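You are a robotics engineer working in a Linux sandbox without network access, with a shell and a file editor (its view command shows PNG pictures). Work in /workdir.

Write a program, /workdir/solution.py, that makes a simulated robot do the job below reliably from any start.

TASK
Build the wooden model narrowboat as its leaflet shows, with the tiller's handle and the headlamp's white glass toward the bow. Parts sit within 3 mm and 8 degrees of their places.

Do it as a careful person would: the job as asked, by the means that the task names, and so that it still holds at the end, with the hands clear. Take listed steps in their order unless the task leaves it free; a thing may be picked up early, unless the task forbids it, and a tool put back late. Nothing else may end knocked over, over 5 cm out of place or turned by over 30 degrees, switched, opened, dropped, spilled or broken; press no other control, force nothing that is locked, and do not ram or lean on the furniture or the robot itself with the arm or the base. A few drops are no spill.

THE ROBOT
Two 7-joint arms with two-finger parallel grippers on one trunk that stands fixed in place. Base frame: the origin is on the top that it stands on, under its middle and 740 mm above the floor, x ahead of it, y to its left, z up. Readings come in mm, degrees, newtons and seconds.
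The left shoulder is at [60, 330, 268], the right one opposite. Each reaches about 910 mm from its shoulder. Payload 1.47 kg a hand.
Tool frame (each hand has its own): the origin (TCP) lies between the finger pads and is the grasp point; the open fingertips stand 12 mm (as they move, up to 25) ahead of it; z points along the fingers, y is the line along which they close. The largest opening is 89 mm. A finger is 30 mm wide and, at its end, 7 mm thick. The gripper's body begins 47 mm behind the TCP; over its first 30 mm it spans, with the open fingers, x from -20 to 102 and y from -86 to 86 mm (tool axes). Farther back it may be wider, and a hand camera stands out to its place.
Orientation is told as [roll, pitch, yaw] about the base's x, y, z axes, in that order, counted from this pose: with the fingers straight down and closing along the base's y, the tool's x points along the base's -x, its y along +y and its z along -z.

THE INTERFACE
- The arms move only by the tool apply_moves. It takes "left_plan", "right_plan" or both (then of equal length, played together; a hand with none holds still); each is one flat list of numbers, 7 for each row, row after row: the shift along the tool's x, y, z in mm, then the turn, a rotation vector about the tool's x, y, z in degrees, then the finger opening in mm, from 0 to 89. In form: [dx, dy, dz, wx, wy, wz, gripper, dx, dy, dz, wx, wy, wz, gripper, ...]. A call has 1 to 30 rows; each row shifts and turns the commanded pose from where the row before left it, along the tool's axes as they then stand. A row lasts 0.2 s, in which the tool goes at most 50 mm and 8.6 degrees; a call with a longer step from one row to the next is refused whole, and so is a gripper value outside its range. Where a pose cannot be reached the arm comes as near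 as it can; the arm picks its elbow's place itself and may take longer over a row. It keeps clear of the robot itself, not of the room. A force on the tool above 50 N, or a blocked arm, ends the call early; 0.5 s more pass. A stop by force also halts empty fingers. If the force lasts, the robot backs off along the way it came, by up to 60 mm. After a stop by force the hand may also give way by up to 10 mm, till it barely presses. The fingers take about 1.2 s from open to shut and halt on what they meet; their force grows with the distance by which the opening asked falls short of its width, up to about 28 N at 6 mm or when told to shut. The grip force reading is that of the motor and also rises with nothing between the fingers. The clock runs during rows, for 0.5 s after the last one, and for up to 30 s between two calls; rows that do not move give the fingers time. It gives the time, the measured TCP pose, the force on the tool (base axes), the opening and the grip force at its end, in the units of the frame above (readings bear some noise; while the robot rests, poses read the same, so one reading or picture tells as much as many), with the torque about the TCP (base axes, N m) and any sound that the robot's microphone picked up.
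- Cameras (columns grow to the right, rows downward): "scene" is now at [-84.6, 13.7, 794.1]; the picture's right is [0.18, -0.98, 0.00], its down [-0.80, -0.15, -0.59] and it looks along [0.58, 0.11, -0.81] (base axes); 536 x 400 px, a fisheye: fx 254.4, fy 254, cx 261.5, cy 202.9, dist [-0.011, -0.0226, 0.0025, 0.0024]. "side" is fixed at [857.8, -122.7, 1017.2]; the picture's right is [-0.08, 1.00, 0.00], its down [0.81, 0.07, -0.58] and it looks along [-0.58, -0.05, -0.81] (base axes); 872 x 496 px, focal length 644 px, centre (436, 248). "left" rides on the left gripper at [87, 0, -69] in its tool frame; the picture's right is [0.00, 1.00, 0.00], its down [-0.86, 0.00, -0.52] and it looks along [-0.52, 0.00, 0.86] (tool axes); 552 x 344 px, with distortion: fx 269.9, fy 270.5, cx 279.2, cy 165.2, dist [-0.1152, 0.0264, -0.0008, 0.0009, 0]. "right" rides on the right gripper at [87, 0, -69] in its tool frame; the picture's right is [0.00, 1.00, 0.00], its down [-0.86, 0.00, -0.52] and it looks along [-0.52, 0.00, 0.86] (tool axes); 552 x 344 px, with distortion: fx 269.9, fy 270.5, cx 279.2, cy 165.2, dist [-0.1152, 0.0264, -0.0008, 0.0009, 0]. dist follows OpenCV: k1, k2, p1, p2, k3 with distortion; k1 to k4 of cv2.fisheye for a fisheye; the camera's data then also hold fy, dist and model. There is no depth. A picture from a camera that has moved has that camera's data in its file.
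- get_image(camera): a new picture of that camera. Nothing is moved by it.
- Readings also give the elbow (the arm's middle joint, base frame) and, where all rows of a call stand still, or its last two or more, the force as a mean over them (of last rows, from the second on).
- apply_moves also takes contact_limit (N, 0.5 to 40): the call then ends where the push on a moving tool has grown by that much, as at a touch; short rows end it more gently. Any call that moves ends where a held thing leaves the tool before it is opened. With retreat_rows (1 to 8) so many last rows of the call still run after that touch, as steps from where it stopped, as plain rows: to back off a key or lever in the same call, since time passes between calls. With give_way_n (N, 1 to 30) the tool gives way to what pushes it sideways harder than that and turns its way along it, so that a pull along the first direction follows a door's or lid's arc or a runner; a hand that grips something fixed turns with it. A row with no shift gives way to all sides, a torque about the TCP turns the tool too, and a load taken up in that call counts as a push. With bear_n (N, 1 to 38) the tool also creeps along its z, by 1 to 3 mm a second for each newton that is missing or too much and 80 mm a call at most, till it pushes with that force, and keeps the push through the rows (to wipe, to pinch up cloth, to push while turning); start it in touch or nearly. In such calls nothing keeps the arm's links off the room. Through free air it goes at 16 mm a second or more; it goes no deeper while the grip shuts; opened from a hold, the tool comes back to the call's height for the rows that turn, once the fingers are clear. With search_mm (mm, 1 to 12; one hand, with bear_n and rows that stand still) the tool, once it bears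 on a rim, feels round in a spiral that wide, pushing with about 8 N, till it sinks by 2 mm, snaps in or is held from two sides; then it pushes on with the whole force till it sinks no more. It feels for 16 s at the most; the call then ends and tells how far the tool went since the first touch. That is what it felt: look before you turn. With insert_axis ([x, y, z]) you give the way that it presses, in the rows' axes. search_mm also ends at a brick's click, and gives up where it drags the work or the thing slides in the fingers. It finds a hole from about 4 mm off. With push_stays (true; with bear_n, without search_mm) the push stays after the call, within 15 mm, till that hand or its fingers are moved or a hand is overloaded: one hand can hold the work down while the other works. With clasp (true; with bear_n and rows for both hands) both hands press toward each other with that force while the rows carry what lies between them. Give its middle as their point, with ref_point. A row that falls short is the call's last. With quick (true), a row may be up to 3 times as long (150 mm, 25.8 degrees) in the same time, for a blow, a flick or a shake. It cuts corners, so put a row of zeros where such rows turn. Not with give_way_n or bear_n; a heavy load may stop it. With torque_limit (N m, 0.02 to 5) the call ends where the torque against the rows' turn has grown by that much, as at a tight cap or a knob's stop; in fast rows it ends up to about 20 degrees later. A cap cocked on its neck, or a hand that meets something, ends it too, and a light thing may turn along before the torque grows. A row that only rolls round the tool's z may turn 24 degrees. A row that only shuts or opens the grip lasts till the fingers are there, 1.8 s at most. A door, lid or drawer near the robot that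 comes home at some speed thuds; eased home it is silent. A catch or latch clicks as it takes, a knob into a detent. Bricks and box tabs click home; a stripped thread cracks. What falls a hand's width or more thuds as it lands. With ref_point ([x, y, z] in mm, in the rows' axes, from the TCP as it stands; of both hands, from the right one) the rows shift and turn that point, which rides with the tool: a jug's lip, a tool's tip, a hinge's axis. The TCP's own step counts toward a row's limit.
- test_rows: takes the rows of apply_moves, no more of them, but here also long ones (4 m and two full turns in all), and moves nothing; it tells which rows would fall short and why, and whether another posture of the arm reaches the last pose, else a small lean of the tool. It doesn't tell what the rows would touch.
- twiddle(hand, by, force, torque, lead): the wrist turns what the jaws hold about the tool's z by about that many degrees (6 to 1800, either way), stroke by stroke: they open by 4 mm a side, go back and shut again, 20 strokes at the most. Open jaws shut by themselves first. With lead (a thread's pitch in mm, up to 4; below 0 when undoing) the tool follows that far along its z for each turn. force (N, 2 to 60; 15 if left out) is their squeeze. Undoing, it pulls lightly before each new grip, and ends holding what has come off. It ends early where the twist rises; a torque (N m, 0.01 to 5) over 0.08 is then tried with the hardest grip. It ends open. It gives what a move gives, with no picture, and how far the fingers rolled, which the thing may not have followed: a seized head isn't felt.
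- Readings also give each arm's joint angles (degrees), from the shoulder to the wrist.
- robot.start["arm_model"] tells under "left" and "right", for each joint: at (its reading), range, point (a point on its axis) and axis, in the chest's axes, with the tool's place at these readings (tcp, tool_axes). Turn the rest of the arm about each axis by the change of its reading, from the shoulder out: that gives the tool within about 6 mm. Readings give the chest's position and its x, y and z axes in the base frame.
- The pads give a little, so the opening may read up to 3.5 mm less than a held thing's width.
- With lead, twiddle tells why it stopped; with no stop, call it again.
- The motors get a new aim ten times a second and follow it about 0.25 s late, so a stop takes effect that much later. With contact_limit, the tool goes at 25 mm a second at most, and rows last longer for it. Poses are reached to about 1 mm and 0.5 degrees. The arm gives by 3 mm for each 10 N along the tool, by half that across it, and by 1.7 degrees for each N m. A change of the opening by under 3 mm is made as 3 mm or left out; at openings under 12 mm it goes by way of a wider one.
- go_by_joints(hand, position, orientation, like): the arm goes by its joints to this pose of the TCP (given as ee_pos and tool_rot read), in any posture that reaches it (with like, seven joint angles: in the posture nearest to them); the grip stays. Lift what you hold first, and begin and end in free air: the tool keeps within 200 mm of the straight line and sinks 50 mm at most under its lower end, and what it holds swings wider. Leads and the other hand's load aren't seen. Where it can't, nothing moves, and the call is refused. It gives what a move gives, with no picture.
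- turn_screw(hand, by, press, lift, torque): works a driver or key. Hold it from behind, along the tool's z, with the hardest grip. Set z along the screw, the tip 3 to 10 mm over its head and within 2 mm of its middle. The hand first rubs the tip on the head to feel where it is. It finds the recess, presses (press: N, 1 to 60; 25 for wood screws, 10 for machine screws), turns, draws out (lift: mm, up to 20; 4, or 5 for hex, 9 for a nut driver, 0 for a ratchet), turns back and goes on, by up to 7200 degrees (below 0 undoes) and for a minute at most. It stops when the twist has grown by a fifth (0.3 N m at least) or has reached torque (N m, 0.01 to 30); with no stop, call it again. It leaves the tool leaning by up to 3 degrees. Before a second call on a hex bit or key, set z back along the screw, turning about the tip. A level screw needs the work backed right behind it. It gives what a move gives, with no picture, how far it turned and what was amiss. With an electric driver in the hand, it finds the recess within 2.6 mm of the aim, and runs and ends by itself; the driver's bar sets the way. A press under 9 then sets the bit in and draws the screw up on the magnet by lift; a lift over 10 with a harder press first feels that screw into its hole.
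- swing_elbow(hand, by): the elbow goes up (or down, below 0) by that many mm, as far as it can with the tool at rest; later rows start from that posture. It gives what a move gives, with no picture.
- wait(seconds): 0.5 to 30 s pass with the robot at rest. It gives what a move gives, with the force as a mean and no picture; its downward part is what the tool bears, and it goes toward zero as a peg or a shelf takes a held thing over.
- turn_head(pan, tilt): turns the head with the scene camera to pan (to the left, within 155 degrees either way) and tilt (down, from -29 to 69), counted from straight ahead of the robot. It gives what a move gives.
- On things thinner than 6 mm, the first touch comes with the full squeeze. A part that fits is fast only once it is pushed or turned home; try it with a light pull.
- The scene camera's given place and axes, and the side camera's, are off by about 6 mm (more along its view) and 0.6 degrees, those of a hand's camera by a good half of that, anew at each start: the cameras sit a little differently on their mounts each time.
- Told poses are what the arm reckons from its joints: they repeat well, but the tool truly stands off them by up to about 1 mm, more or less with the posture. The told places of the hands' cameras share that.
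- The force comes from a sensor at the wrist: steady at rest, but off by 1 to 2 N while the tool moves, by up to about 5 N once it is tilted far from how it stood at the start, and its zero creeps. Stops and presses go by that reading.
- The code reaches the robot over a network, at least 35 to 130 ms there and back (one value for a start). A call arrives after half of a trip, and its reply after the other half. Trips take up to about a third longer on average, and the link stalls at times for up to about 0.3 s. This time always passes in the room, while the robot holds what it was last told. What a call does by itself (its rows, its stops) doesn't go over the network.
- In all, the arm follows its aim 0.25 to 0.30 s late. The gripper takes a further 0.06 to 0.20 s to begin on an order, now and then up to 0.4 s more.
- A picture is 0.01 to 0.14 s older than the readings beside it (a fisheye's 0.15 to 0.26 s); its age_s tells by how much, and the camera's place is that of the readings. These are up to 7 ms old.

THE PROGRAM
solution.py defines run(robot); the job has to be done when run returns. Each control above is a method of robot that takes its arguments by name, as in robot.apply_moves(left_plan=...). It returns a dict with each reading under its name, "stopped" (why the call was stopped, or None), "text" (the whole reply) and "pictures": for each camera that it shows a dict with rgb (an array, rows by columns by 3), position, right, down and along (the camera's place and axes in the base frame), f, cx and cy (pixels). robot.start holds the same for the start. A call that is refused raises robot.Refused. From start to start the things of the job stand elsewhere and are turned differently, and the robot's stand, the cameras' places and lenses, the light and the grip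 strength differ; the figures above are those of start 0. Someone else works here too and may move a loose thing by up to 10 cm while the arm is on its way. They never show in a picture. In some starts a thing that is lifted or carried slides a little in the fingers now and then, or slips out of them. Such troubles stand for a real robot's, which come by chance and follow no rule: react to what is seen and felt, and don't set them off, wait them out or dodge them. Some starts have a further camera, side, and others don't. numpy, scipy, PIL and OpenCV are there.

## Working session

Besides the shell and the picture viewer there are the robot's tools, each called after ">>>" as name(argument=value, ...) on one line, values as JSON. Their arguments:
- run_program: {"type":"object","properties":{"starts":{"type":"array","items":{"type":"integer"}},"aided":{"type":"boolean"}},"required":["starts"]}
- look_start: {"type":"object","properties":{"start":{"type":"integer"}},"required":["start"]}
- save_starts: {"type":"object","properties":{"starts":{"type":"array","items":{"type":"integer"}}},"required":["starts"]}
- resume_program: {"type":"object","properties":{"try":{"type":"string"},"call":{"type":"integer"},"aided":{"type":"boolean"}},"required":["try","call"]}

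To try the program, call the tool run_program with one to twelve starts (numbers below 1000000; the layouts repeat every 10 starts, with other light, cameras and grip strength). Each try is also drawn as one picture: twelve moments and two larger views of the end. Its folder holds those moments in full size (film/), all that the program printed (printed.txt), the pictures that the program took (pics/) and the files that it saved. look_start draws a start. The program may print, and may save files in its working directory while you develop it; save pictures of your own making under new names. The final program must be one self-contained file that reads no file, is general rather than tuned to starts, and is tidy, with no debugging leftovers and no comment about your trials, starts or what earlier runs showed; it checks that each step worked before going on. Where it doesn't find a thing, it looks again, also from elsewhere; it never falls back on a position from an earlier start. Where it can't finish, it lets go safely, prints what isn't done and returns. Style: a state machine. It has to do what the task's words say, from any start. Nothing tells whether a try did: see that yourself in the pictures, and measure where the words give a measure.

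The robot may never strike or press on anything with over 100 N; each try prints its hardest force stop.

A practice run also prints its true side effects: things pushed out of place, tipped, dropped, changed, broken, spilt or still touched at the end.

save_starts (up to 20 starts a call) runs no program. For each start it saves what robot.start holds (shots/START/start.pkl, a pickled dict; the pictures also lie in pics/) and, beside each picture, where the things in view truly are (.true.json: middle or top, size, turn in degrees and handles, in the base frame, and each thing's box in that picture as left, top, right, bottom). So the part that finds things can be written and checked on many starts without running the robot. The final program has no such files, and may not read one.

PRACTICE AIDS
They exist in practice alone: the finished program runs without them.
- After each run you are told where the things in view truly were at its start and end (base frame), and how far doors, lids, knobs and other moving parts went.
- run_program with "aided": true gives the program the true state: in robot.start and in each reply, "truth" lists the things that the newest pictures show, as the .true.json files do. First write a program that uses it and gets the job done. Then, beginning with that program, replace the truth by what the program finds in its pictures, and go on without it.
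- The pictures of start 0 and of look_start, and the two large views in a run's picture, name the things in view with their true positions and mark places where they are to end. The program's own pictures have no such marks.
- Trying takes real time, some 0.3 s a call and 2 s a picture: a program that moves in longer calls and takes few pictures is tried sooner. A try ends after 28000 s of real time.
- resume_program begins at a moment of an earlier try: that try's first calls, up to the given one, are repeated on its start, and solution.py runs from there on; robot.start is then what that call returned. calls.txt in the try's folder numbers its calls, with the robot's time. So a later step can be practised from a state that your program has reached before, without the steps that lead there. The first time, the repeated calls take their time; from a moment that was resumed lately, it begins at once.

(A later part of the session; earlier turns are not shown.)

View /workdir/v/a.png

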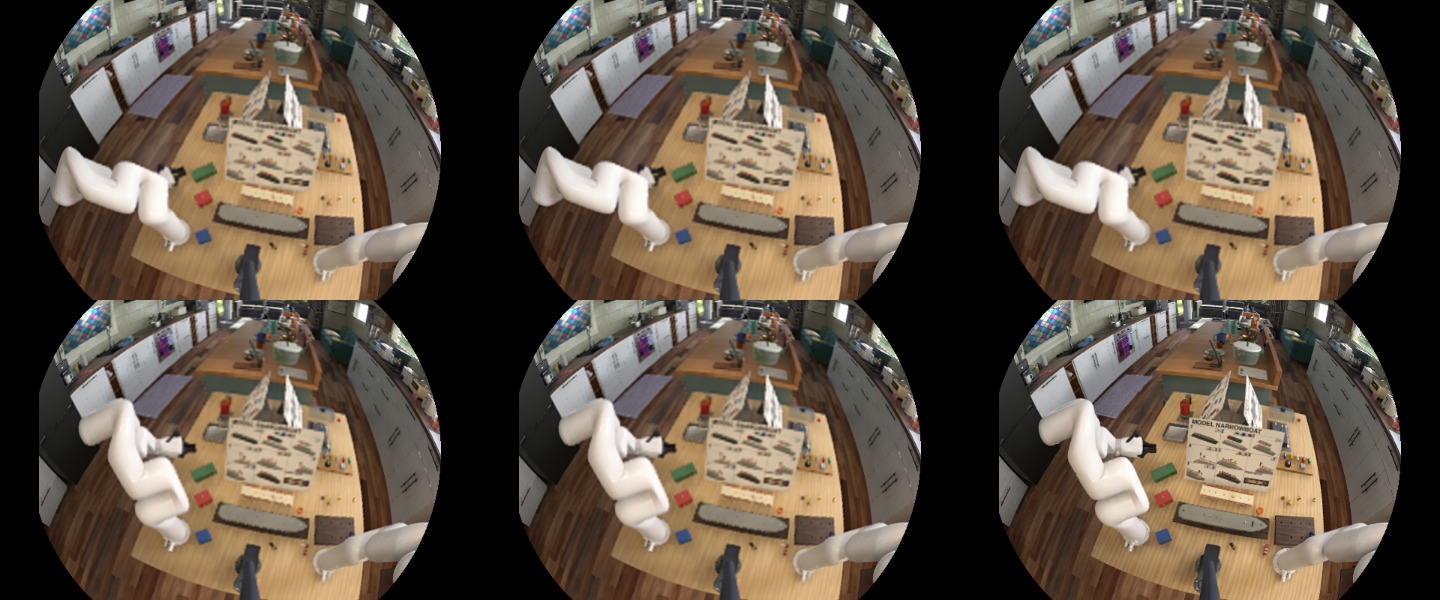

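```bash
cd /workdir && ls && wc -l src/* && cat src/a_geometry.py src/b_kit.py
```

```text
build.py
dev
pics
runs
sheet.py
shots
solution.py
src
start0
v
   221 src/a_geometry.py
   233 src/b_kit.py
   220 src/c_vision.py
   308 src/c_vision2.py
   152 src/d_body.py
   295 src/e_motion.py
   288 src/f_bench.py
   333 src/g_grasp.py
   461 src/h_job.py
  2511 total
"""Builds the wooden model narrowboat with two arms and their hand cameras.

Lengths are in mm, angles in degrees, poses are 4x4 matrices in the base frame.
"""
import collections
import contextlib
import dataclasses
import enum
import functools
import itertools

import cv2
import numpy as np
from scipy.linalg import block_diag
from scipy.spatial import ConvexHull
from scipy.spatial.transform import Rotation

# ---------------------------------------------------------------- geometry

X, Y, Z = np.eye(3)
FINGERS_DOWN = np.diag([-1.0, 1.0, -1.0])


def unit(v):
    v = np.asarray(v, float)
    return v / (np.linalg.norm(v, axis=-1, keepdims=True) + 1e-12)


def frame(position=(0, 0, 0), rotation=None):
    pose = np.eye(4)
    pose[:3, 3] = position
    if rotation is not None:
        pose[:3, :3] = rotation
    return pose


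def turn(rotvec):
    return frame(rotation=Rotation.from_rotvec(rotvec, degrees=True).as_matrix())


def flat(x, y, yaw, z=0.0):
    return frame((x, y, z)) @ turn(Z * yaw)


def raised(pose, height):
    return frame(Z * height) @ pose


def inverse(pose):
    return frame(-pose[:3, :3].T @ pose[:3, 3], pose[:3, :3].T)


def carry(pose, points):
    return np.asarray(points, float) @ pose[:3, :3].T + pose[:3, 3]


def nudge(pose, step, pivot=(0, 0, 0)):
    """The pose shifted by step[:3] and turned by step[3:] about its point `pivot` (outer axes)."""
    centre = carry(pose, pivot)
    return frame(centre + step[:3]) @ turn(step[3:]) @ frame(-centre) @ pose


def rotvec_of(pose):
    return Rotation.from_matrix(pose[:3, :3]).as_rotvec(degrees=True)


def angle_between(a, b):
    return np.degrees(np.arccos(np.clip((unit(a) * unit(b)).sum(-1), -1, 1)))


def swing(a, b):
    """The least turn that takes direction a to direction b."""
    axis = np.cross(unit(a), unit(b))
    if np.linalg.norm(axis) < 1e-9:
        axis = np.cross(a, X if abs(unit(a)[0]) < 0.9 else Y)
    return turn(unit(axis) * angle_between(a, b))


def gap_between(a, b, point=(0, 0, 0)):
    """How far two poses differ: distance of `point`, and angle."""
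    return (np.linalg.norm(carry(a, point) - carry(b, point)),
            np.linalg.norm(rotvec_of(inverse(a) @ b)))


def yaw_of(pose):
    return np.degrees(np.arctan2(pose[1, 0], pose[0, 0]))


class Solid:
    """A convex body between two outlines that have equally many corners."""

    def __init__(self, low, high, paint):
        self.low, self.high, self.paint = np.array(low, float), np.array(high, float), paint
        low, high = self.low, self.high
        self.corners = np.vstack([low, high])
        self.centre, self.least, self.most = self.corners.mean(0), self.corners.min(0), self.corners.max(0)
        self.radius = float(np.linalg.norm(self.corners - self.centre, axis=1).max())
        low2, high2 = np.roll(low, -1, 0), np.roll(high, -1, 0)
        caps = [np.cross(a, b).sum(0) for a, b in ((low, low2), (high, high2))]
        normals = unit(np.vstack([np.cross(high2 - low, high - low2), caps]))
        anchors = np.vstack([low, low[0], high[0]])
        self.normals = normals * np.sign(((anchors - self.centre) * normals).sum(1))[:, None]
        self.offsets = (self.normals * anchors).sum(1)

    def moved(self, pose):
        return Solid(carry(pose, self.low), carry(pose, self.high), self.paint)

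    def clearance(self, points):
        """A lower bound of the points' distances from the body; below 0 inside it."""
        return (points @ self.normals.T - self.offsets).max(-1)

    def edges(self):
        """Each edge's two ends and two faces."""
        n = len(self.low)
        for i in range(n):
            yield self.low[i], self.low[(i + 1) % n], i, n
            yield self.high[i], self.high[(i + 1) % n], i, n + 1
            yield self.low[i], self.high[i], i, (i - 1) % n

    def triangles(self):
        """Each triangle of the surface and its face."""
        n, low, high = len(self.low), self.low, self.high
        for i in range(n):
            j = (i + 1) % n
            yield (low[i], low[j], high[j]), i
            yield (low[i], high[j], high[i]), i
            yield (low[i], low[j], low.mean(0)), n
            yield (high[i], high[j], high.mean(0)), n + 1


def prism(outline, bottom, top, paint):
    return Solid([(x, y, bottom) for x, y in outline], [(x, y, top) for x, y in outline], paint)


def box(xs, ys, zs, paint):
    (a, b), (c, d) = xs, ys
    return prism([(a, c), (b, c), (b, d), (a, d)], *zs, paint)


def block(length, width, bottom, top, paint, x=0.0):
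    return box((x - length / 2, x + length / 2), (-width / 2, width / 2), (bottom, top), paint)


def lathe(profile, paint, x=0.0, sides=20):
    """The solids of a turned piece; its profile lists (radius, height)."""
    a = np.arange(sides) * 2 * np.pi / sides
    rings = [np.c_[x + r * np.cos(a), r * np.sin(a), np.full(sides, z)] for r, z in profile]
    return [Solid(low, high, paint) for low, high in zip(rings, rings[1:]) if high[0, 2] > low[0, 2]]


def rod(radius, bottom, top, paint, x=0.0, sides=20):
    return lathe([(radius, bottom), (radius, top)], paint, x, sides)


def mirrored(half):
    return list(half) + [(x, -y) for x, y in reversed(half)]


def moved(solids, pose):
    return [solid.moved(pose) for solid in solids]


def cast(solids, origin, rays):
    """Depth, paint (-1 for a miss) and normal of what each unit ray meets first."""
    depth = np.full(len(rays), np.inf)
    paint = np.full(len(rays), -1)
    normal = np.zeros((len(rays), 3))
    for solid in solids:
        to_centre = solid.centre - origin
        near = np.flatnonzero(to_centre @ to_centre - (rays @ to_centre) ** 2 < solid.radius ** 2)
        if not len(near):
            continue
        slope = rays[near] @ solid.normals.T
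        reach = (solid.offsets - solid.normals @ origin) / np.where(slope == 0, 1e-12, slope)
        entries = np.where(slope < 0, reach, -np.inf)
        entry = entries.max(1)
        hit = (entry < np.where(slope >= 0, reach, np.inf).min(1)) & (entry > 0) & (entry < depth[near])
        depth[near[hit]], paint[near[hit]] = entry[hit], solid.paint
        normal[near[hit]] = solid.normals[entries[hit].argmax(1)]
    return depth, paint, normal


class Shape:
    """Solids in a thing's own frame, with points spread over their edges and their surface."""

    def __init__(self, solids, step=1.5, samples=400):
        self.solids = solids
        self.corners = np.vstack([solid.corners for solid in solids])
        self.corners = self.corners[ConvexHull(self.corners).vertices]
        self.centre = (self.corners.min(0) + self.corners.max(0)) / 2
        self.radius = float(np.linalg.norm(self.corners - self.centre, axis=1).max())
        self._spread_on_edges(step)
        self._spread_on_surface(samples)

    def _spread_on_edges(self, step):
        rows = []
        for solid in self.solids:
            for a, b, one, other in solid.edges():
                length = np.linalg.norm(b - a)
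                if length > 0.8:
                    count = max(1, round(length / step), min(3, round(length / 1.5)))
                    rest = np.r_[(b - a) / length, solid.normals[one], solid.normals[other]]
                    rows += [np.r_[a + (b - a) * (k + 0.5) / count, rest] for k in range(count)]
        rows = np.array(rows)
        rows = rows[self.clearance(rows[:, :3]) > -0.05]
        self.edge, self.tangent, self.face_a, self.face_b = np.hsplit(rows, 4)

    def _spread_on_surface(self, samples):
        faces = [(corners, solid.normals[face], solid.paint)
                 for solid in self.solids for corners, face in solid.triangles()]
        corners, normals, paints = (np.array(column) for column in zip(*faces))
        areas = np.linalg.norm(np.cross(corners[:, 1] - corners[:, 0], corners[:, 2] - corners[:, 0]), axis=1) / 2
        chosen = np.searchsorted(np.cumsum(areas), (np.arange(samples) + 0.5) / samples * areas.sum())
        shares = np.random.default_rng(0).dirichlet([1, 1, 1], samples)
        points = (corners[chosen] * shares[:, :, None]).sum(1)
        bare = self.clearance(points + 0.01 * normals[chosen]) > 0
        self.skin, self.skin_normal, self.skin_paint = points[bare], normals[chosen][bare], paints[chosen][bare]
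        self.skin_area = areas.sum() / samples

    def clearance(self, points):
        return np.min([solid.clearance(points) for solid in self.solids], axis=0)


# ---------------------------------------------------------------- the kit

RED, GREEN, BLUE, ORANGE, YELLOW, BRASS, BLACK, CREAM, GREY, WALNUT, PINE, WHITE, TABLE = range(13)
INK = 0.03  # thickness given to painted marks and to the mouths of holes
DECK, CABIN_HEIGHT, ROOF_THICKNESS = 42.0, 34.0, 9.0
BOARD_HEIGHT, REST_HEIGHT = 16.0, 12.0
DECK_OUTLINE = mirrored([(-190, 12), (-183, 25), (-165, 34), (110, 34), (140, 29), (170, 17), (192, 2)])
SIDEWAYS = frame(rotation=[[0, 0, 1], [1, 0, 0], [0, 1, 0]])  # stands a drawing up, facing along x


def dowel(bottom, top, x=0.0, paint=PINE):
    return rod(2.9, bottom, top, paint, x, sides=12)


def hull_solids():
    strake = np.add(DECK_OUTLINE, np.sign(DECK_OUTLINE))
    solids = [prism(DECK_OUTLINE, 12.4, 30, BLACK), prism(strake, 29.4, 31.3, CREAM),
              prism(DECK_OUTLINE, 30, DECK, GREY), block(6.4, 24.6, DECK, DECK + INK, BLACK, 125)]
    solids += [block(6.4, 6.4, DECK, DECK + INK, BLACK, x) for x in (-172, 163)]
    for x in (-129, -81, -58, -30, -7, 90):
        solids += dowel(DECK, DECK + 8.5, x)
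    return solids


def plinth_solids():
    layers = [block(420 - 2 * inset, 100 - 2 * inset, z, z + 1, WALNUT).low
              for inset, z in ((2.6, 0), (0, 2.6), (0, 9.8), (2.6, 12.4))]
    return [Solid(low, high, WALNUT) for low, high in zip(layers, layers[1:])]


def cabin_solids(length, paint, peg):
    solids = [block(length, 56, 0, CABIN_HEIGHT, paint)]
    for end in (-1, 1):
        solids += rod(3.4, -INK, 0, BLACK, end * (length / 2 - 11), sides=12)
    return solids + (dowel(CABIN_HEIGHT, CABIN_HEIGHT + 8) if peg else [])


def roof_solids():
    top = ROOF_THICKNESS
    solids = [block(245, 58, 0, top, CREAM)] + rod(8, top, top + 8, PINE, 27.5)
    solids += [box((-118.5, 118.5), (side * 24.5, side * 28.7), (top, top + 2), RED) for side in (-1, 1)]
    for x in (-107.5, -85.5, -55.5, -15.5, 61, 101.5):
        solids += rod(3.2, -INK, top + INK, BLACK, x, sides=12)
    return solids


def striped(heights, paints, piece):
    return [solid for low, high, paint in zip(heights, heights[1:], itertools.cycle(paints))
            for solid in piece(low, high, paint)]


def chimney_solids():
    return dowel(-7.5, 0) + striped([0, 20, 23.3, 26.2, 29.5, 32.4, 35.7, 36.4], [BLACK, BRASS],
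                                    lambda low, high, paint: rod(6.8, low, high, paint))


def can_solids():
    def belt(low, high, paint):
        return lathe([(10.5 - low / 36, low), (10.5 - high / 36, high)], paint)

    return (dowel(-7.5, 0) + striped([0, 2, 4.4, 14.6, 17, 18], [YELLOW, RED], belt)
            + lathe([(10, 18), (7.2, 21.5), (6.7, 24.4), (2, 26)], YELLOW))


def vent_solids():
    return dowel(-7.5, 0, paint=BRASS) + lathe(
        [(7, 0), (7, 5), (10, 5), (10, 11), (7.7, 13.4), (4.2, 15)], BRASS)


def ring_solids():
    angles = np.linspace(0, 2 * np.pi, 21)
    return [prism([(r * np.cos(t), r * np.sin(t)) for r, t in ((8.7, a), (16.5, a), (16.5, b), (8.7, b))],
                  0, 9, ORANGE) for a, b in zip(angles, angles[1:])]


def tiller_solids():
    post = striped([0, 10.2, 15, 24.1, 28.9, 49.3], [RED, CREAM],
                   lambda low, high, paint: [block(12, 12, low, high, paint)])
    handle = moved(rod(2.9, 0, 27.6, CREAM, sides=12), frame((0, 0, 40.6)) @ turn(Y * 82))
    return [block(6, 6, -9, 0, PINE)] + post + handle


def lamp_solids():
    drum = lathe([(5.2, -7.8), (7.9, -4.2), (7.9, 7)], BRASS) + lathe([(6.8, 7), (3, 8.9)], WHITE)
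    return [block(6, 6, -9, 0, BRASS), block(10.8, 10.8, 0, 11, BRASS)] + moved(drum, frame((0, 0, 19)) @ SIDEWAYS)


def bow_board_solids():
    def diamond(size, depth, paint):
        return prism([(size, 18), (0, 18 + size), (-size, 18), (0, 18 - size)], -depth, depth, paint)

    plate = prism([(25.7, 0), (25.7, 10), (6, 40), (-6, 40), (-25.7, 10), (-25.7, 0)], -4, 4, BLUE)
    return [block(6, 24, -9, 0, PINE)] + moved(
        [plate, diamond(13.3, 4 + INK, CREAM), diamond(6.1, 4 + 2 * INK, RED)], SIDEWAYS)


def peg_board_solids():
    top = BOARD_HEIGHT
    solids = [block(210, 140, 0, top, WALNUT)]
    for x in (-78, -26, 26, 78):
        solids += moved(rod(4, top, top + INK, BLACK, x, sides=12), frame(35 * Y))
    return solids + moved([block(8, 8, top, top + INK, BLACK, x) for x in (-26, 26)], frame(-35 * Y))


def roof_rest_solids():
    return [block(12, 60, 0, REST_HEIGHT, PINE, x) for x in (-75, 75)] + [block(138, 12, 0, 4, PINE)]


def leaflet_solids(height=258):
    foot = [(0, -210, 4), (2, -210, 4), (2, 210, 4), (0, 210, 4)]
    return [Solid(foot, np.add(foot, (0.575 * height, 0, height)), WHITE)]


@dataclasses.dataclass(eq=False)
class Pinch:
    """Two faces by which a part can be held: the axis across them, their distance, and the patch they share."""
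    axis: np.ndarray
    width: float
    least: tuple
    most: tuple
    flaw: float = 0.0
    rough: bool = False  # whether the part may turn as the fingers shut
    ledges: tuple = ()  # the part's own planes that the fingertips have to stay above: direction and level


@dataclasses.dataclass
class Topple:
    """A way to bring a part onto a side that the hand cannot set it on: it is let go leaning, and settles."""
    before: np.ndarray  # the direction in its own frame that points at the table
    after: np.ndarray
    pinches: tuple = ()  # if not the usual ones


@dataclasses.dataclass(eq=False)
class Kind:
    """A kind of thing: its shape, the paints that give it away, and how it can lie and be held."""
    name: str
    shape: Shape
    keys: tuple
    downs: tuple = ()  # directions in its own frame that may point at the table, besides -z
    folds: int = 1  # in how many turns about its z it is the same
    pinches: tuple = ()
    perch: float = 0.0  # the height of its origin when it sits on its holder
    count: int = 1
    tippy: bool = False  # whether it would topple if it were stood upright on the table
    lookalikes: tuple = ()  # turns about its z after which it looks much the same, but is not
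    topples: tuple = ()
    sought: Shape = None  # what is matched in a rough search, if not its shape

    def __post_init__(self):
        self.sought = self.sought or self.shape
        self.rests = [self.lying(down) for down in (-Z, *self.downs)]
        self.stands = self.rests[self.tippy:]
        self.turns = [turn(Z * 360 * k / self.folds) for k in range(self.folds)]
        self.small = self.shape.radius < 38

    def grounded(self, pose, level=0.0):
        return frame(Z * (level - carry(pose, self.shape.corners)[:, 2].min())) @ pose

    def lying(self, down, level=0.0):
        return self.grounded(swing(down, -Z), level)


def leaning(*angles):
    return tuple(carry(turn(X * angle), -Z) for angle in angles)


def cabin(name, length, paint, peg):
    top = CABIN_HEIGHT
    pinches = (Pinch(Y, 56, (-16, 0, 4), (16, 0, top)), Pinch(Z, top, (-24, -28, top / 2), (24, 28, top / 2), 9))
    if length < 75:
        pinches += (Pinch(X, length, (0, -16, 4), (0, 16, top), 4),)
    return Kind(name, Shape(cabin_solids(length, paint, peg), 2.5), (paint,),
                (X, Y, unit((0, 0.28, 1)) if peg else Z), 2, pinches)


def roof_topples():
    """A roof on its back is turned over by one end; one that stands or leans on an edge is laid down by the other."""
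    for side in (-1, 1):
        by_end = Pinch(Y, 58, (side * 104 - 16, 0, 0), (side * 104 + 16, 0, ROOF_THICKNESS))
        by_edge = tuple(Pinch(Z, 11, (x - 16, side * 26.5 - 2, 5.5), (x + 16, side * 26.5 + 2, 5.5), abs(x) / 25)
                        for x in (0, -100, 100))
        yield Topple(carry(turn(Y * side * 45), -Z), -Z, (by_end,))
        yield Topple(*leaning(-side * 65), -Z, by_edge)


ROUND = 24
QUARTERS = [turn(Z * angle) for angle in (0, 90, 180, 270)]
HULL = Kind("hull", Shape(plinth_solids() + hull_solids(), 4, 2400), (GREY,))
PEG_BOARD = Kind("peg board", Shape(peg_board_solids(), 4), (WALNUT,),
                 sought=Shape(peg_board_solids() + [block(270, 200, 0, INK, TABLE)], 50, 900))
LEAFLET = Kind("leaflet", Shape(leaflet_solids(), 6), (WHITE,),
               sought=Shape(leaflet_solids(70) + [box((-24, -2), (-235, 235), (0, INK), TABLE)], 50, 600))
RED_CABIN, BLUE_CABIN = cabin("red cabin", 70, RED, True), cabin("blue cabin", 50, BLUE, False)
GREEN_CABIN = cabin("green cabin", 119, GREEN, True)
ROOF = Kind("roof", Shape(roof_solids(), 3), (CREAM,), (Y, unit((-0.0435, 0, 1))), 1,
            (Pinch(Y, 58, (-16, 0, 0), (16, 0, ROOF_THICKNESS)),
             Pinch(X, 16, (27.5, 0, ROOF_THICKNESS), (27.5, 0, 17), 4, ledges=((Z, ROOF_THICKNESS),))),
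            REST_HEIGHT, lookalikes=QUARTERS[2:3], topples=tuple(roof_topples()))
CHIMNEY = Kind("chimney", Shape(chimney_solids()), (BLACK, BRASS), leaning(90, 180), ROUND,
               (Pinch(Y, 13.6, (0, 0, 0), (0, 0, 36)),))
CAN = Kind("water can", Shape(can_solids()), (YELLOW,), leaning(91.6, 150), ROUND,
           (Pinch(Y, 20.6, (0, 0, 0), (0, 0, 18)),))
VENT = Kind("vent", Shape(vent_solids()), (BRASS,), leaning(60, 90, 180), ROUND,
            (Pinch(Y, 20, (0, 0, 5), (0, 0, 11)),), count=2, topples=(Topple(*leaning(105, 90)),))
RING = Kind("life ring", Shape(ring_solids()), (ORANGE,), leaning(25, 50, 90), ROUND,
            (Pinch(Y, 33, (0, 0, 0), (0, 0, 9)),))
TILLER = Kind("tiller", Shape(tiller_solids()), (RED,), (Y, -Y, -X), 1,
              (Pinch(X, 12, (0, -6, 0), (0, 6, 25)), Pinch(Y, 12, (-6, 0, 20), (6, 0, 49))), tippy=True)
LAMP = Kind("headlamp", Shape(lamp_solids()), (BRASS,), tuple(unit(np.array([X, -X, Y, -Y]) - 0.18 * Z)), 1,
            (Pinch(Y, 15.8, (-4.2, 0, 17), (7, 0, 21)), Pinch(X, 16.7, (0, -2.5, 16.5), (0, 2.5, 21.5), 3)),
            lookalikes=QUARTERS[1:])
BOW_BOARD = Kind("bow board", Shape(bow_board_solids()), (BLUE,), (X,), 2,
                 (Pinch(Y, 51.4, (-4, 0, 0), (4, 0, 10)), Pinch(X, 8, (0, -12, 0), (0, 12, 30), 4)), BOARD_HEIGHT,
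                 tippy=True)
FIXTURES, CABINS = (HULL, PEG_BOARD, LEAFLET), (RED_CABIN, BLUE_CABIN, GREEN_CABIN)

ROOF_LEVEL = DECK + CABIN_HEIGHT
ROOF_TOP = ROOF_LEVEL + ROOF_THICKNESS
# The leaflet's order, and each part's seat: along the hull toward the bow, and above the table.
STEPS = ((RED_CABIN, -105, DECK), (BLUE_CABIN, -44, DECK), (GREEN_CABIN, 41.5, DECK), (ROOF, -19.5, ROOF_LEVEL),
         (CHIMNEY, -127, ROOF_TOP), (CAN, -75, ROOF_TOP), (VENT, -35, ROOF_TOP), (VENT, 82, ROOF_TOP),
         (RING, 8, ROOF_TOP), (TILLER, -172, DECK), (BOW_BOARD, 125, DECK), (LAMP, 163, DECK))
AWAY_FROM_NEIGHBOUR = {BLUE_CABIN: 1, GREEN_CABIN: 1, TILLER: -1}  # along the hull, where the gap is a narrow one
PARTS = tuple(dict.fromkeys(kind for kind, _, _ in STEPS))


def seated_solids(steps):
    """The solids of some steps' parts, in the hull's frame."""
    return [solid for kind, x, z in (STEPS[step] for step in steps)
            for solid in moved(kind.shape.solids, frame((x, 0, z)))]
```

```bash
cd /workdir && cat src/d_body.py src/e_motion.py
```

```text
# ---------------------------------------------------------------- the robot's body

HANDS = ("left", "right")
WIDEST = 89.0
PAD_HALF_WIDTH, PAD_LENGTH = 15.0, 38.0
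CAMERA_PLACE, CAMERA_AXIS = np.array([87.0, 0, -69]), unit([-0.52, 0, 0.855])


def tip_reach(opening):
    """How far the fingertips stand ahead of the TCP: they swing on 55 mm links."""
    return np.sqrt(55.0 ** 2 - (opening / 2 - 9.0) ** 2) - 30.0


def slab(xs, ys, z):
    return [(xs[0], ys[0], z), (xs[1], ys[0], z), (xs[1], ys[1], z), (xs[0], ys[1], z)]


@functools.cache
def finger_solids(opening):
    gap, tip, flare, solids = opening / 2, tip_reach(opening), min(52, 57 - 0.17 * opening), []
    for side in (-1, 1):
        def out(a, b):
            return side * (gap + a), side * (gap + b)

        solids += [box((-15, 15), out(0, 7), (tip - 42, tip), BLACK),
                   box((-9, 9), out(0, 13.5), (tip - 42, tip - 10), BLACK),
                   Solid(slab((-16, 16), out(0, 17), tip - 39), slab((-16, 16), out(-8, 26), tip - 72), BLACK),
                   Solid(slab((-8, 8), out(5, 20), tip - 46), slab((-8, 8), out(5, flare), tip - 66), BLACK),
                   box((-8, 8), out(5, flare), (tip - 92, tip - 66), BLACK)]
    return solids


PALM_SOLIDS = [Solid(slab((-22, 22), (-53, 53), -47), slab((-38, 38), (-50, 50), -150), WHITE),
               box((70, 106), (-15, 15), (-100, -58), BLACK), box((38, 85), (-7, 7), (-125, -85), BLACK)]


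def surface_points(solids, step):
    """Points on the faces of four-cornered solids, about `step` apart."""
    points = []
    for solid in solids:
        low, high = solid.low, solid.high
        spans = np.linalg.norm([low[1] - low[0], low[3] - low[0], high[0] - low[0]], axis=1)
        shares = np.stack(np.meshgrid(*[np.linspace(0, 1, int(s / step) + 2) for s in spans]), -1).reshape(-1, 3)
        u, v, w = np.hsplit(shares[((shares == 0) | (shares == 1)).any(1)], 3)
        a, b = (ring[0] + u * (ring[1] - ring[0]) + v * (ring[3] - ring[0]) for ring in (low, high))
        points.append(a + w * (b - a))
    return np.vstack(points)


@functools.cache
def hand_points(opening, step=5.0):
    """Points on the fingers' blades and on the rest of the hand, in the tool frame."""
    solids = finger_solids(opening)
    blades = [s for i, s in enumerate(solids) if i % 5 < 2]
    links = [s for i, s in enumerate(solids) if i % 5 >= 2]
    return surface_points(blades, step), surface_points(links + PALM_SOLIDS, 2.6 * step)


def hand_outline(opening, load=()):
    """A few points that stand for the hand and what it carries, in the tool frame."""
    return np.vstack([*hand_points(round(opening), 14.0), np.reshape(load, (-1, 3))])


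def trunk_solids():
    """The arms' columns with their plugs, and the post that carries the head."""
    post = Solid(slab((-18, 18), (-18, 18), 100), slab((-145, -105), (-18, 18), 760), BLACK)
    solids = rod(50, 0, 80, GREY) + [box((-125, 72), (-32, 32), (78, 108), BLACK), post,
                                     box((-170, -40), (-60, 60), (720, 900), BLACK)]
    for y in (-330, 330):
        column = rod(64, 0, 14, WHITE) + rod(47, 14, 270, WHITE) + [box((-110, 0), (-30, 30), (0, 55), WHITE)]
        solids += moved(column, frame((60, y, 0)))
    return solids


TRUNK = trunk_solids()


class Chain:
    """Kinematics of one arm, and balls that fill its links."""

    UPPER_ARM, FOREARM, WRIST = slice(0, 7), slice(7, 18), slice(18, None)
    RADII = np.array([50.0] * 10 + [42] * 6 + [36] * 2 + [44] * 2 + [42] * 4)
    EASY_RANGES = np.array([(-175, 175), (-75, 105), (-110, 110), (0, 180), (-140, 140), (-50, 175), (-175, 175)])

    def __init__(self, start, hand):
        model, chest = start["arm_model"][hand], np.array(start["chest position"])
        self.zero, self.limits = np.array(model["at"]), np.clip(Chain.EASY_RANGES, *np.hsplit(np.array(model["range"]), 2))
        self.points, self.axes = np.array(model["point"]) + chest, unit(model["axis"])
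        self.tool = frame(np.array(model["tcp"]) + chest, np.array(model["tool_axes"]).T)
        self.cross = np.array([np.cross(np.eye(3), axis) for axis in self.axes])
        self.mirror = 1 if hand == "right" else -1
        self.seeds = np.random.default_rng(0).uniform(
            [-120, -60, -40, 50, -120, -40, -175], [120, 50, 40, 170, 120, 120, 175], (24, 7))

    def forward(self, joints):
        """Tool poses, and each joint's point and axis, for rows of joint angles."""
        angles = np.radians(np.atleast_2d(joints) - self.zero)[:, :, None, None]
        turns = np.eye(3) + np.sin(angles) * self.cross + (1 - np.cos(angles)) * (self.cross @ self.cross)
        count = len(angles)
        rotation, shift = np.tile(np.eye(3), (count, 1, 1)), np.zeros((count, 3))
        points, axes = np.empty((2, count, 7, 3))
        for j in range(7):
            points[:, j], axes[:, j] = rotation @ self.points[j] + shift, rotation @ self.axes[j]
            rotation = rotation @ turns[:, j]
            shift = points[:, j] - rotation @ self.points[j]
        tools = np.tile(np.eye(4), (count, 1, 1))
        tools[:, :3, :3], tools[:, :3, 3] = rotation @ self.tool[:3, :3], rotation @ self.tool[:3, 3] + shift
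        return tools, points, axes

    def solve(self, goal, seeds, elbow=None, rounds=30):
        """Postures at `goal` from each seed, and which of them are good; `elbow` draws joint 3."""
        joints = np.array(np.atleast_2d(seeds), float)
        for left in range(rounds, 0, -1):
            tools, points, axes = self.forward(joints)
            turns = Rotation.from_matrix(goal[..., :3, :3] @ tools[:, :3, :3].transpose(0, 2, 1))
            miss = np.c_[(goal[..., :3, 3] - tools[:, :3, 3]) / 200, turns.as_rotvec()]
            rates = np.concatenate([np.cross(axes, tools[:, None, :3, 3] - points) / 200, axes], 2)
            back = rates @ np.linalg.inv(rates.transpose(0, 2, 1) @ rates + 1e-3 * np.eye(6))
            pull = np.zeros_like(joints)
            if elbow is not None and left > 6:
                pull[:, 2] = np.radians(elbow - joints[:, 2]) * 0.6
            step = pull + (back @ (miss - (pull[:, None] @ rates)[:, 0])[..., None])[..., 0]
            joints += np.degrees(step * np.minimum(1, 0.6 / (abs(step).max(1, keepdims=True) + 1e-9)))
            if elbow is not None:
                joints[:, ::2] = (joints[:, ::2] + 180) % 360 - 180
                joints[:, 3] = np.clip(joints[:, 3], 25, 190)
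        return joints, (np.linalg.norm(miss, axis=1) < 4e-3) & (self.slack(joints) > 2.5)

    def slack(self, joints):
        return np.minimum(joints - self.limits[:, 0], self.limits[:, 1] - joints).min(-1)

    def awkwardness(self, joints):
        near_end = np.clip(18 - np.minimum(joints - self.limits[:, 0], self.limits[:, 1] - joints), 0, None)
        return (0.5 * abs(joints[..., 2]) + 0.15 * abs(joints[..., 4]) + 4 * near_end.sum(-1)
                + 1.5 * np.clip(15 - joints[..., 5], 0, 60) + 2 * np.clip(45 - joints[..., 3], 0, None))

    def balls(self, joints):
        """Tool poses and the centres of the balls, for rows of joint angles."""
        tools, p, a = self.forward(joints)
        shoulder, upper, elbow, wrist = p[:, 1], p[:, 2], p[:, 3], p[:, 4]
        along = unit(np.sign(((wrist - elbow) * a[:, 4]).sum(1))[:, None] * a[:, 4])
        back = [tools[:, :3, 3] - d * tools[:, :3, 2] for d in (160, 200, 240, 262)]
        a = a * self.mirror
        centres = [shoulder + (upper - shoulder) * t for t in (0, 0.25, 0.5, 0.75, 1)]
        centres += [shoulder + a[:, 1] * 72, shoulder + a[:, 1] * 65 + (upper - shoulder) * 0.3]
        centres += [elbow + a[:, 3] * d for d in (-60, 0, 55)] + [wrist - along * 305 - a[:, 3] * 55]
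        centres += [wrist - along * d for d in (290, 240, 190, 140, 50)]
        centres += [wrist - along * d - a[:, 5] * e for d, e in ((110, 45), (55, 72))]
        centres += [wrist - a[:, 5] * d for d in (0, 72)] + back
        return tools, np.stack(centres, 1)


# ---------------------------------------------------------------- motion

FAR = 60.0  # clearances beyond this are not told apart
CRUISE = 62.0  # the height that clears a loose part wherever it lies
LONGEST_LEG = np.array([50, 50, 60, 60, 90, 70, 200])  # for each joint, in one move by the joints
GIVE = np.array([0.15, 0.15, 0.3])  # how far a newton pushes the tool along its axes
PARK_JOINTS = np.array([-168.0, 12, 0, 40, 0, 128, 0])  # leans an idle arm back, away from the table


class Trouble(Exception):
    """A step did not work out."""


def clearance(solids, points, limit=FAR, table=0.0):
    """Each point's distance from the table and the solids, up to `limit`."""
    spots = points.reshape(-1, 3)
    least = np.minimum(spots[:, 2] - table, limit)
    low, high = spots.min(0) - limit, spots.max(0) + limit
    for solid in solids:
        if (solid.most > low).all() and (solid.least < high).all():
            near = np.flatnonzero(((spots > solid.least - limit) & (spots < solid.most + limit)).all(1))
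            from_ball = np.linalg.norm(spots[near] - solid.centre, axis=1) - solid.radius
            least[near] = np.minimum(least[near], np.maximum(solid.clearance(spots[near]), from_ball))
    return least.reshape(points.shape[:-1])


def ball_gaps(a, radii_a, b, radii_b):
    """For each row, the least gap between balls a and balls b."""
    squares = (a * a).sum(-1)[:, :, None] + (b * b).sum(-1)[:, None] - 2 * a @ b.transpose(0, 2, 1)
    return (np.sqrt(np.maximum(squares, 0)) - np.reshape(radii_a, (-1, 1)) - radii_b).min((1, 2))


def tool_pose(position, roll_pitch_yaw):
    return frame(position, Rotation.from_euler("xyz", roll_pitch_yaw, degrees=True).as_matrix() @ FINGERS_DOWN)


def between(a, b, share):
    return frame(a[:3, 3] + share * (b[:3, 3] - a[:3, 3]),
                 (a @ turn(share * rotvec_of(inverse(a) @ b)))[:3, :3])


class Arm:
    """One arm: its readings, its straight moves, and its planned moves through the room."""

    def __init__(self, robot, hand, readings):
        self.robot, self.hand, self.readings = robot, hand, readings
        self.chain = Chain(robot.start, hand)
        self.mate = None
        self.side = 1 if hand == "left" else -1
        self.park_pose = self.chain.forward(PARK_JOINTS)[0][0]
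        self.column = np.array([(*self.chain.points[0, :2], height) for height in range(10, 211, 50)])
        self.taken_as_parked = False
        self.aim = self.pose
        self.grip = WIDEST
        self.load = ()
        self.random = np.random.default_rng(1)

    def reading(self, name):
        return np.array(self.readings[f"{self.hand}_{name}"], float)

    @property
    def pose(self):
        return tool_pose(self.reading("ee_pos"), self.reading("tool_rot"))

    @property
    def joints(self):
        return self.reading("joint angles")

    @property
    def opening(self):
        return float(self.reading("opening"))

    @property
    def force(self):
        return self.reading("contact_force")

    @property
    def outline(self):
        return hand_outline(self.opening, self.load)

    def bulk(self):
        """Balls that fill the arm and its hand as they stand."""
        tools, centres = self.chain.balls(PARK_JOINTS if self.taken_as_parked else self.joints)
        hand = carry(tools[0], [(0, 45, -65), (0, -45, -65), (0, 35, -10), (0, -35, -10), (0, 0, -115), (85, 0, -80)])
        return np.vstack([centres[0], hand, self.column]), np.r_[Chain.RADII, 45, 45, 36, 36, 55, 30, [50] * 5]

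    # -- what is possible

    def link_room(self, joints, solids, outline):
        """For rows of joint angles, the links' room from the things, and the arm's room from the robot."""
        tools, balls = self.chain.balls(joints)
        hand = outline @ tools[:, :3, :3].transpose(0, 2, 1) + tools[:, None, :3, 3]
        radii, upper, fore, wrist = Chain.RADII, Chain.UPPER_ARM, Chain.FOREARM, Chain.WRIST
        outer = slice(fore.start, None)
        mate, mate_radii = self.mate.bulk()
        gaps = [(clearance(solids + TRUNK, balls[:, outer], FAR + 50) - radii[outer]).min(1),
                clearance(TRUNK, hand, table=-np.inf).min(1),
                ball_gaps(balls, radii, mate[None], mate_radii) - 26,
                ball_gaps(hand, 0, mate[None], mate_radii) - 22,
                ball_gaps(balls[:, wrist], radii[wrist], balls[:, upper], radii[upper]) - 23,
                ball_gaps(hand, 0, balls[:, :wrist.start], radii[:wrist.start]) - 22,
                ball_gaps(balls[:, wrist], radii[wrist], self.column[None], 50) - 18,
                ball_gaps(hand, 0, self.column[None], 50) - 24]
        return np.min(gaps, axis=0)

    def margins(self, joints, solids, outline):
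        """For rows of joint angles: the links' room, the room round the hand and its load, and their height."""
        tools = self.chain.forward(joints)[0]
        points = outline @ tools[:, :3, :3].transpose(0, 2, 1) + tools[:, None, :3, 3]
        return np.c_[self.link_room(joints, solids, outline), clearance(solids, points).min(1), points[..., 2].min(1)]

    def strains(self, tools):
        """A quick guess of how awkward each of some tool poses is."""
        x, y = (tools[:, :2, 3] - self.column[0, :2]).T
        seeds = np.tile([0.0, 0, 0, 110, 0, 70, 0], (len(tools), 1))
        seeds[:, 0] = self.chain.mirror * np.degrees(np.arctan2(y, x))
        joints, good = self.chain.solve(tools, seeds, np.zeros(len(tools)), 18)
        room = self.link_room(joints, [], hand_outline(40))
        return self.chain.awkwardness(joints) + 100 * ~good + 2 * np.clip(15 - room, 0, 60)

    def postures(self, poses, solids, opening=None):
        """Good postures at the first of some poses from which the others are reached too, best first."""
        near, outline = self.joints, self.outline if opening is None else hand_outline(opening)
        seeds = np.vstack([near, self.chain.seeds])
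        for elbows in (np.zeros(len(seeds)), np.resize([50.0, -50.0, 25.0, -25.0], len(seeds))):
            first, good = self.chain.solve(poses[0], seeds, elbows)
            first = first[good]
            first = first[np.unique(np.round(first / 6), axis=0, return_index=True)[1]]
            joints, cost = first, 0.05 * abs(first - near).sum(1)
            for pose in poses:
                if not len(first):
                    break
                joints, good = self.chain.solve(pose, joints, rounds=6)
                room = self.link_room(joints, solids, outline)
                good &= room > 5
                cost = cost + (self.chain.awkwardness(joints) + 4 * np.clip(22 - room, 0, None)) / len(poses)
                first, joints, cost = first[good], joints[good], cost[good]
            if len(first):
                return sorted(zip(cost, first), key=lambda pair: pair[0])
        return []

    def can_slide(self, goal, solids):
        """Whether the straight way to a pose is within reach and clear."""
        poses = np.array([between(self.pose, goal, share) for share in (0.33, 0.66, 1)])
        joints, good = self.chain.solve(poses, np.tile(self.joints, (3, 1)), rounds=8)
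        need = np.minimum((4, 12, 12), self.margins(self.joints, solids, self.outline) - 1)
        return good.all() and (self.margins(joints, solids, self.outline) > need).all()

    # -- moves

    def _call(self, control, **arguments):
        reply = control(**arguments)
        self.readings.update(reply)
        return reply["stopped"]

    def rows_to(self, goal, pace):
        shift, rotvec = goal[:3, 3] - self.aim[:3, 3], rotvec_of(inverse(self.aim) @ goal)
        count = int(min(30, max(np.linalg.norm(shift) / pace, np.linalg.norm(rotvec) / 6) + 1))
        return [[*(between(self.aim, goal, k / count)[:3, :3].T @ shift / count), *(rotvec / count), self.grip]
                for k in range(count)]

    def play(self, rows, **options):
        plan = [float(number) for row in rows for number in row]
        return self._call(self.robot.apply_moves, **{f"{self.hand}_plan": plan}, **options)

    def slide(self, goal, pace=25.0, **options):
        """Goes straight to a pose. Returns why it stopped short, or None."""
        stopped = self.play(self.rows_to(goal, pace), **options)
        miss, twist = gap_between(goal, self.pose)
        self.aim = self.pose if stopped or miss > 2 or twist > 2 else goal
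        return stopped or ("fell short" if miss > 7 or twist > 4 else None)

    def settle(self, goal):
        """Works off most of what is left between the measured pose and `goal`."""
        miss, twist = gap_between(goal, self.pose, (0, 0, 25))
        if miss > 0.5 or twist > 0.4:
            self.aim = between(goal, self.pose, 0.7)
            self.slide(goal)

    def relax(self, free):
        """Takes back a push that is left over; `free` is what the force reads with no push."""
        axes, push = self.pose[:3, :3], self.force - free
        self.aim = frame(-axes @ (push @ axes * GIVE)) @ self.pose
        if np.linalg.norm(push) > 3:
            self.slide(self.pose)

    def rest(self, seconds=0.5):
        self._call(self.robot.wait, seconds=seconds)

        self.grip = float(np.clip(opening, 0, WIDEST))
        self.play([[0, 0, 0, 0, 0, 0, self.grip]])

    def _leg(self, goal, posture):
        angles = Rotation.from_matrix(goal[:3, :3] @ FINGERS_DOWN).as_euler("xyz", degrees=True)
        stopped = self._call(self.robot.go_by_joints, hand=self.hand, position=goal[:3, 3].tolist(),
                             orientation=angles.tolist(), like=posture.tolist())
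        self.aim = self.pose if stopped else goal
        if stopped:
            raise Trouble(f"the {self.hand} arm was stopped on its way: {stopped}")

    def travel(self, goal, posture, solids):
        """Goes by the joints to `goal`, in about that posture. Returns whether there was a way."""
        posture = self.chain.solve(goal, posture, rounds=8)[0][0]
        for wariness in (0, 12):
            route = Router(self, self.joints, posture, solids, self.outline, wariness).route()
            if route is None:
                LOG("no route", self.hand, self.joints, posture, self.margins(np.array([self.joints, posture]), solids, self.outline))
                return False
            with contextlib.suppress(self.robot.Refused):
                for end in route:
                    count = int((abs(end - self.joints) / LONGEST_LEG).max() * (1 + wariness / 12)) + 1
                    for step in np.linspace(self.joints, end, count + 1)[1:]:
                        self._leg(goal if np.allclose(step, posture) else self.chain.forward(step)[0][0], step)
                return gap_between(goal, self.pose)[0] < 5
        return False

    def go(self, goal, solids):
        """Goes to a pose in the free, in any good posture."""
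        return any(self.travel(goal, posture, solids) for _, posture in self.postures([goal], solids)[:3])


class Router:
    """Finds postures that lead an arm clear of everything to a goal, by growing a tree of ways from each end."""

    SWEEP = np.array([1, 1, 0.7, 0.8, 0.5, 0.5, 0.3])  # how much each joint moves the hand
    SPREAD = np.array([25, 20, 15, 20, 30, 20, 40])

    def __init__(self, arm, start, goal, solids, outline, wariness=0):
        self.arm, self.ends = arm, np.array([start, goal])
        self.margins = functools.partial(arm.margins, solids=solids, outline=outline)
        self.at_ends = self.margins(self.ends)
        self.wanted = np.array([14.0 + wariness, 22, CRUISE])

    def advance(self, a, b):
        """The free postures on the straight way from a toward b, and whether they reach it."""
        steps = np.linspace(a, b, int((abs(b - a) * self.SWEEP).sum() / 3) + 2)
        away = abs(steps[:, None] - self.ends).max(2, keepdims=True)
        need = np.minimum((self.at_ends - 1.5 + away * (0.25, 0.4, 0.8)).min(1), self.wanted)
        for first in range(0, len(steps), 12):
            blocked = (self.margins(steps[first:first + 12]) < need[first:first + 12]).any(1)
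            if blocked.any():
                return steps[:first + blocked.argmax()], False
        return steps, True

    def free(self, a, b):
        return self.advance(a, b)[1]

    def grow(self, tree, target):
        """Extends a tree toward a posture. Returns the new way, or None, and whether it gets there."""
        way = min(tree, key=lambda way: (abs(way[-1] - target) * self.SWEEP).sum())
        steps, reached = self.advance(way[-1], target)
        if not reached and len(steps) < 4:
            return None, False
        tree.append(way + [steps[-1 if reached else -2]])
        return tree[-1], reached

    def shortened(self, way):
        kept, at = [], 0
        while at < len(way) - 1:
            at = next(k for k in range(len(way) - 1, at, -1) if k == at + 1 or self.free(way[at], way[k]))
            kept.append(way[at])
        return kept

    def route(self, attempts=1500):
        """The postures to pass through, the goal last; or None."""
        chain, random, (start, goal) = self.arm.chain, self.arm.random, self.ends
        if self.free(start, goal):
            return [goal]
        trees, tools = ([[start]], [[goal]]), chain.forward(self.ends)[0]
        for height in (40, 80, 130, 200):
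            for tree, posture, good in zip(trees, *chain.solve(raised(tools, height), self.ends, rounds=10)):
                if good and self.free(tree[-1][-1], posture):
                    tree.append(tree[-1] + [posture])
            if self.free(trees[0][-1][-1], trees[1][-1][-1]):
                return self.shortened(trees[0][-1] + trees[1][-1][::-1])
        for attempt in range(attempts):
            side = attempt % 2
            via = start + (goal - start) * random.random() + random.normal(0, self.SPREAD * min(1 + attempt / 80, 3))
            via = np.clip(via, chain.limits[:, 0] + 8, chain.limits[:, 1] - 8)
            if chain.forward(via)[0][0, 2, 3] < tools[:, 2, 3].max() + 120 + 2 * attempt:
                way = self.grow(trees[side], via)[0]
                rest, joined = self.grow(trees[1 - side], way[-1]) if way else (None, False)
                if joined:
                    return self.shortened((way + rest[-2::-1])[::1 - 2 * side])
        return None


def camera_pose(target, distance, bearing, elevation):
    """The tool pose from which its camera looks down at `target`, seen just clear of the fingers."""
    tool = turn(Z * bearing) @ tool_pose((0, 0, 0), (0, elevation - 53.0, 0))
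    sight = carry(turn(Z * bearing) @ turn(Y * elevation), X)
    return frame(target - distance * sight - carry(tool, CAMERA_PLACE)) @ tool
```

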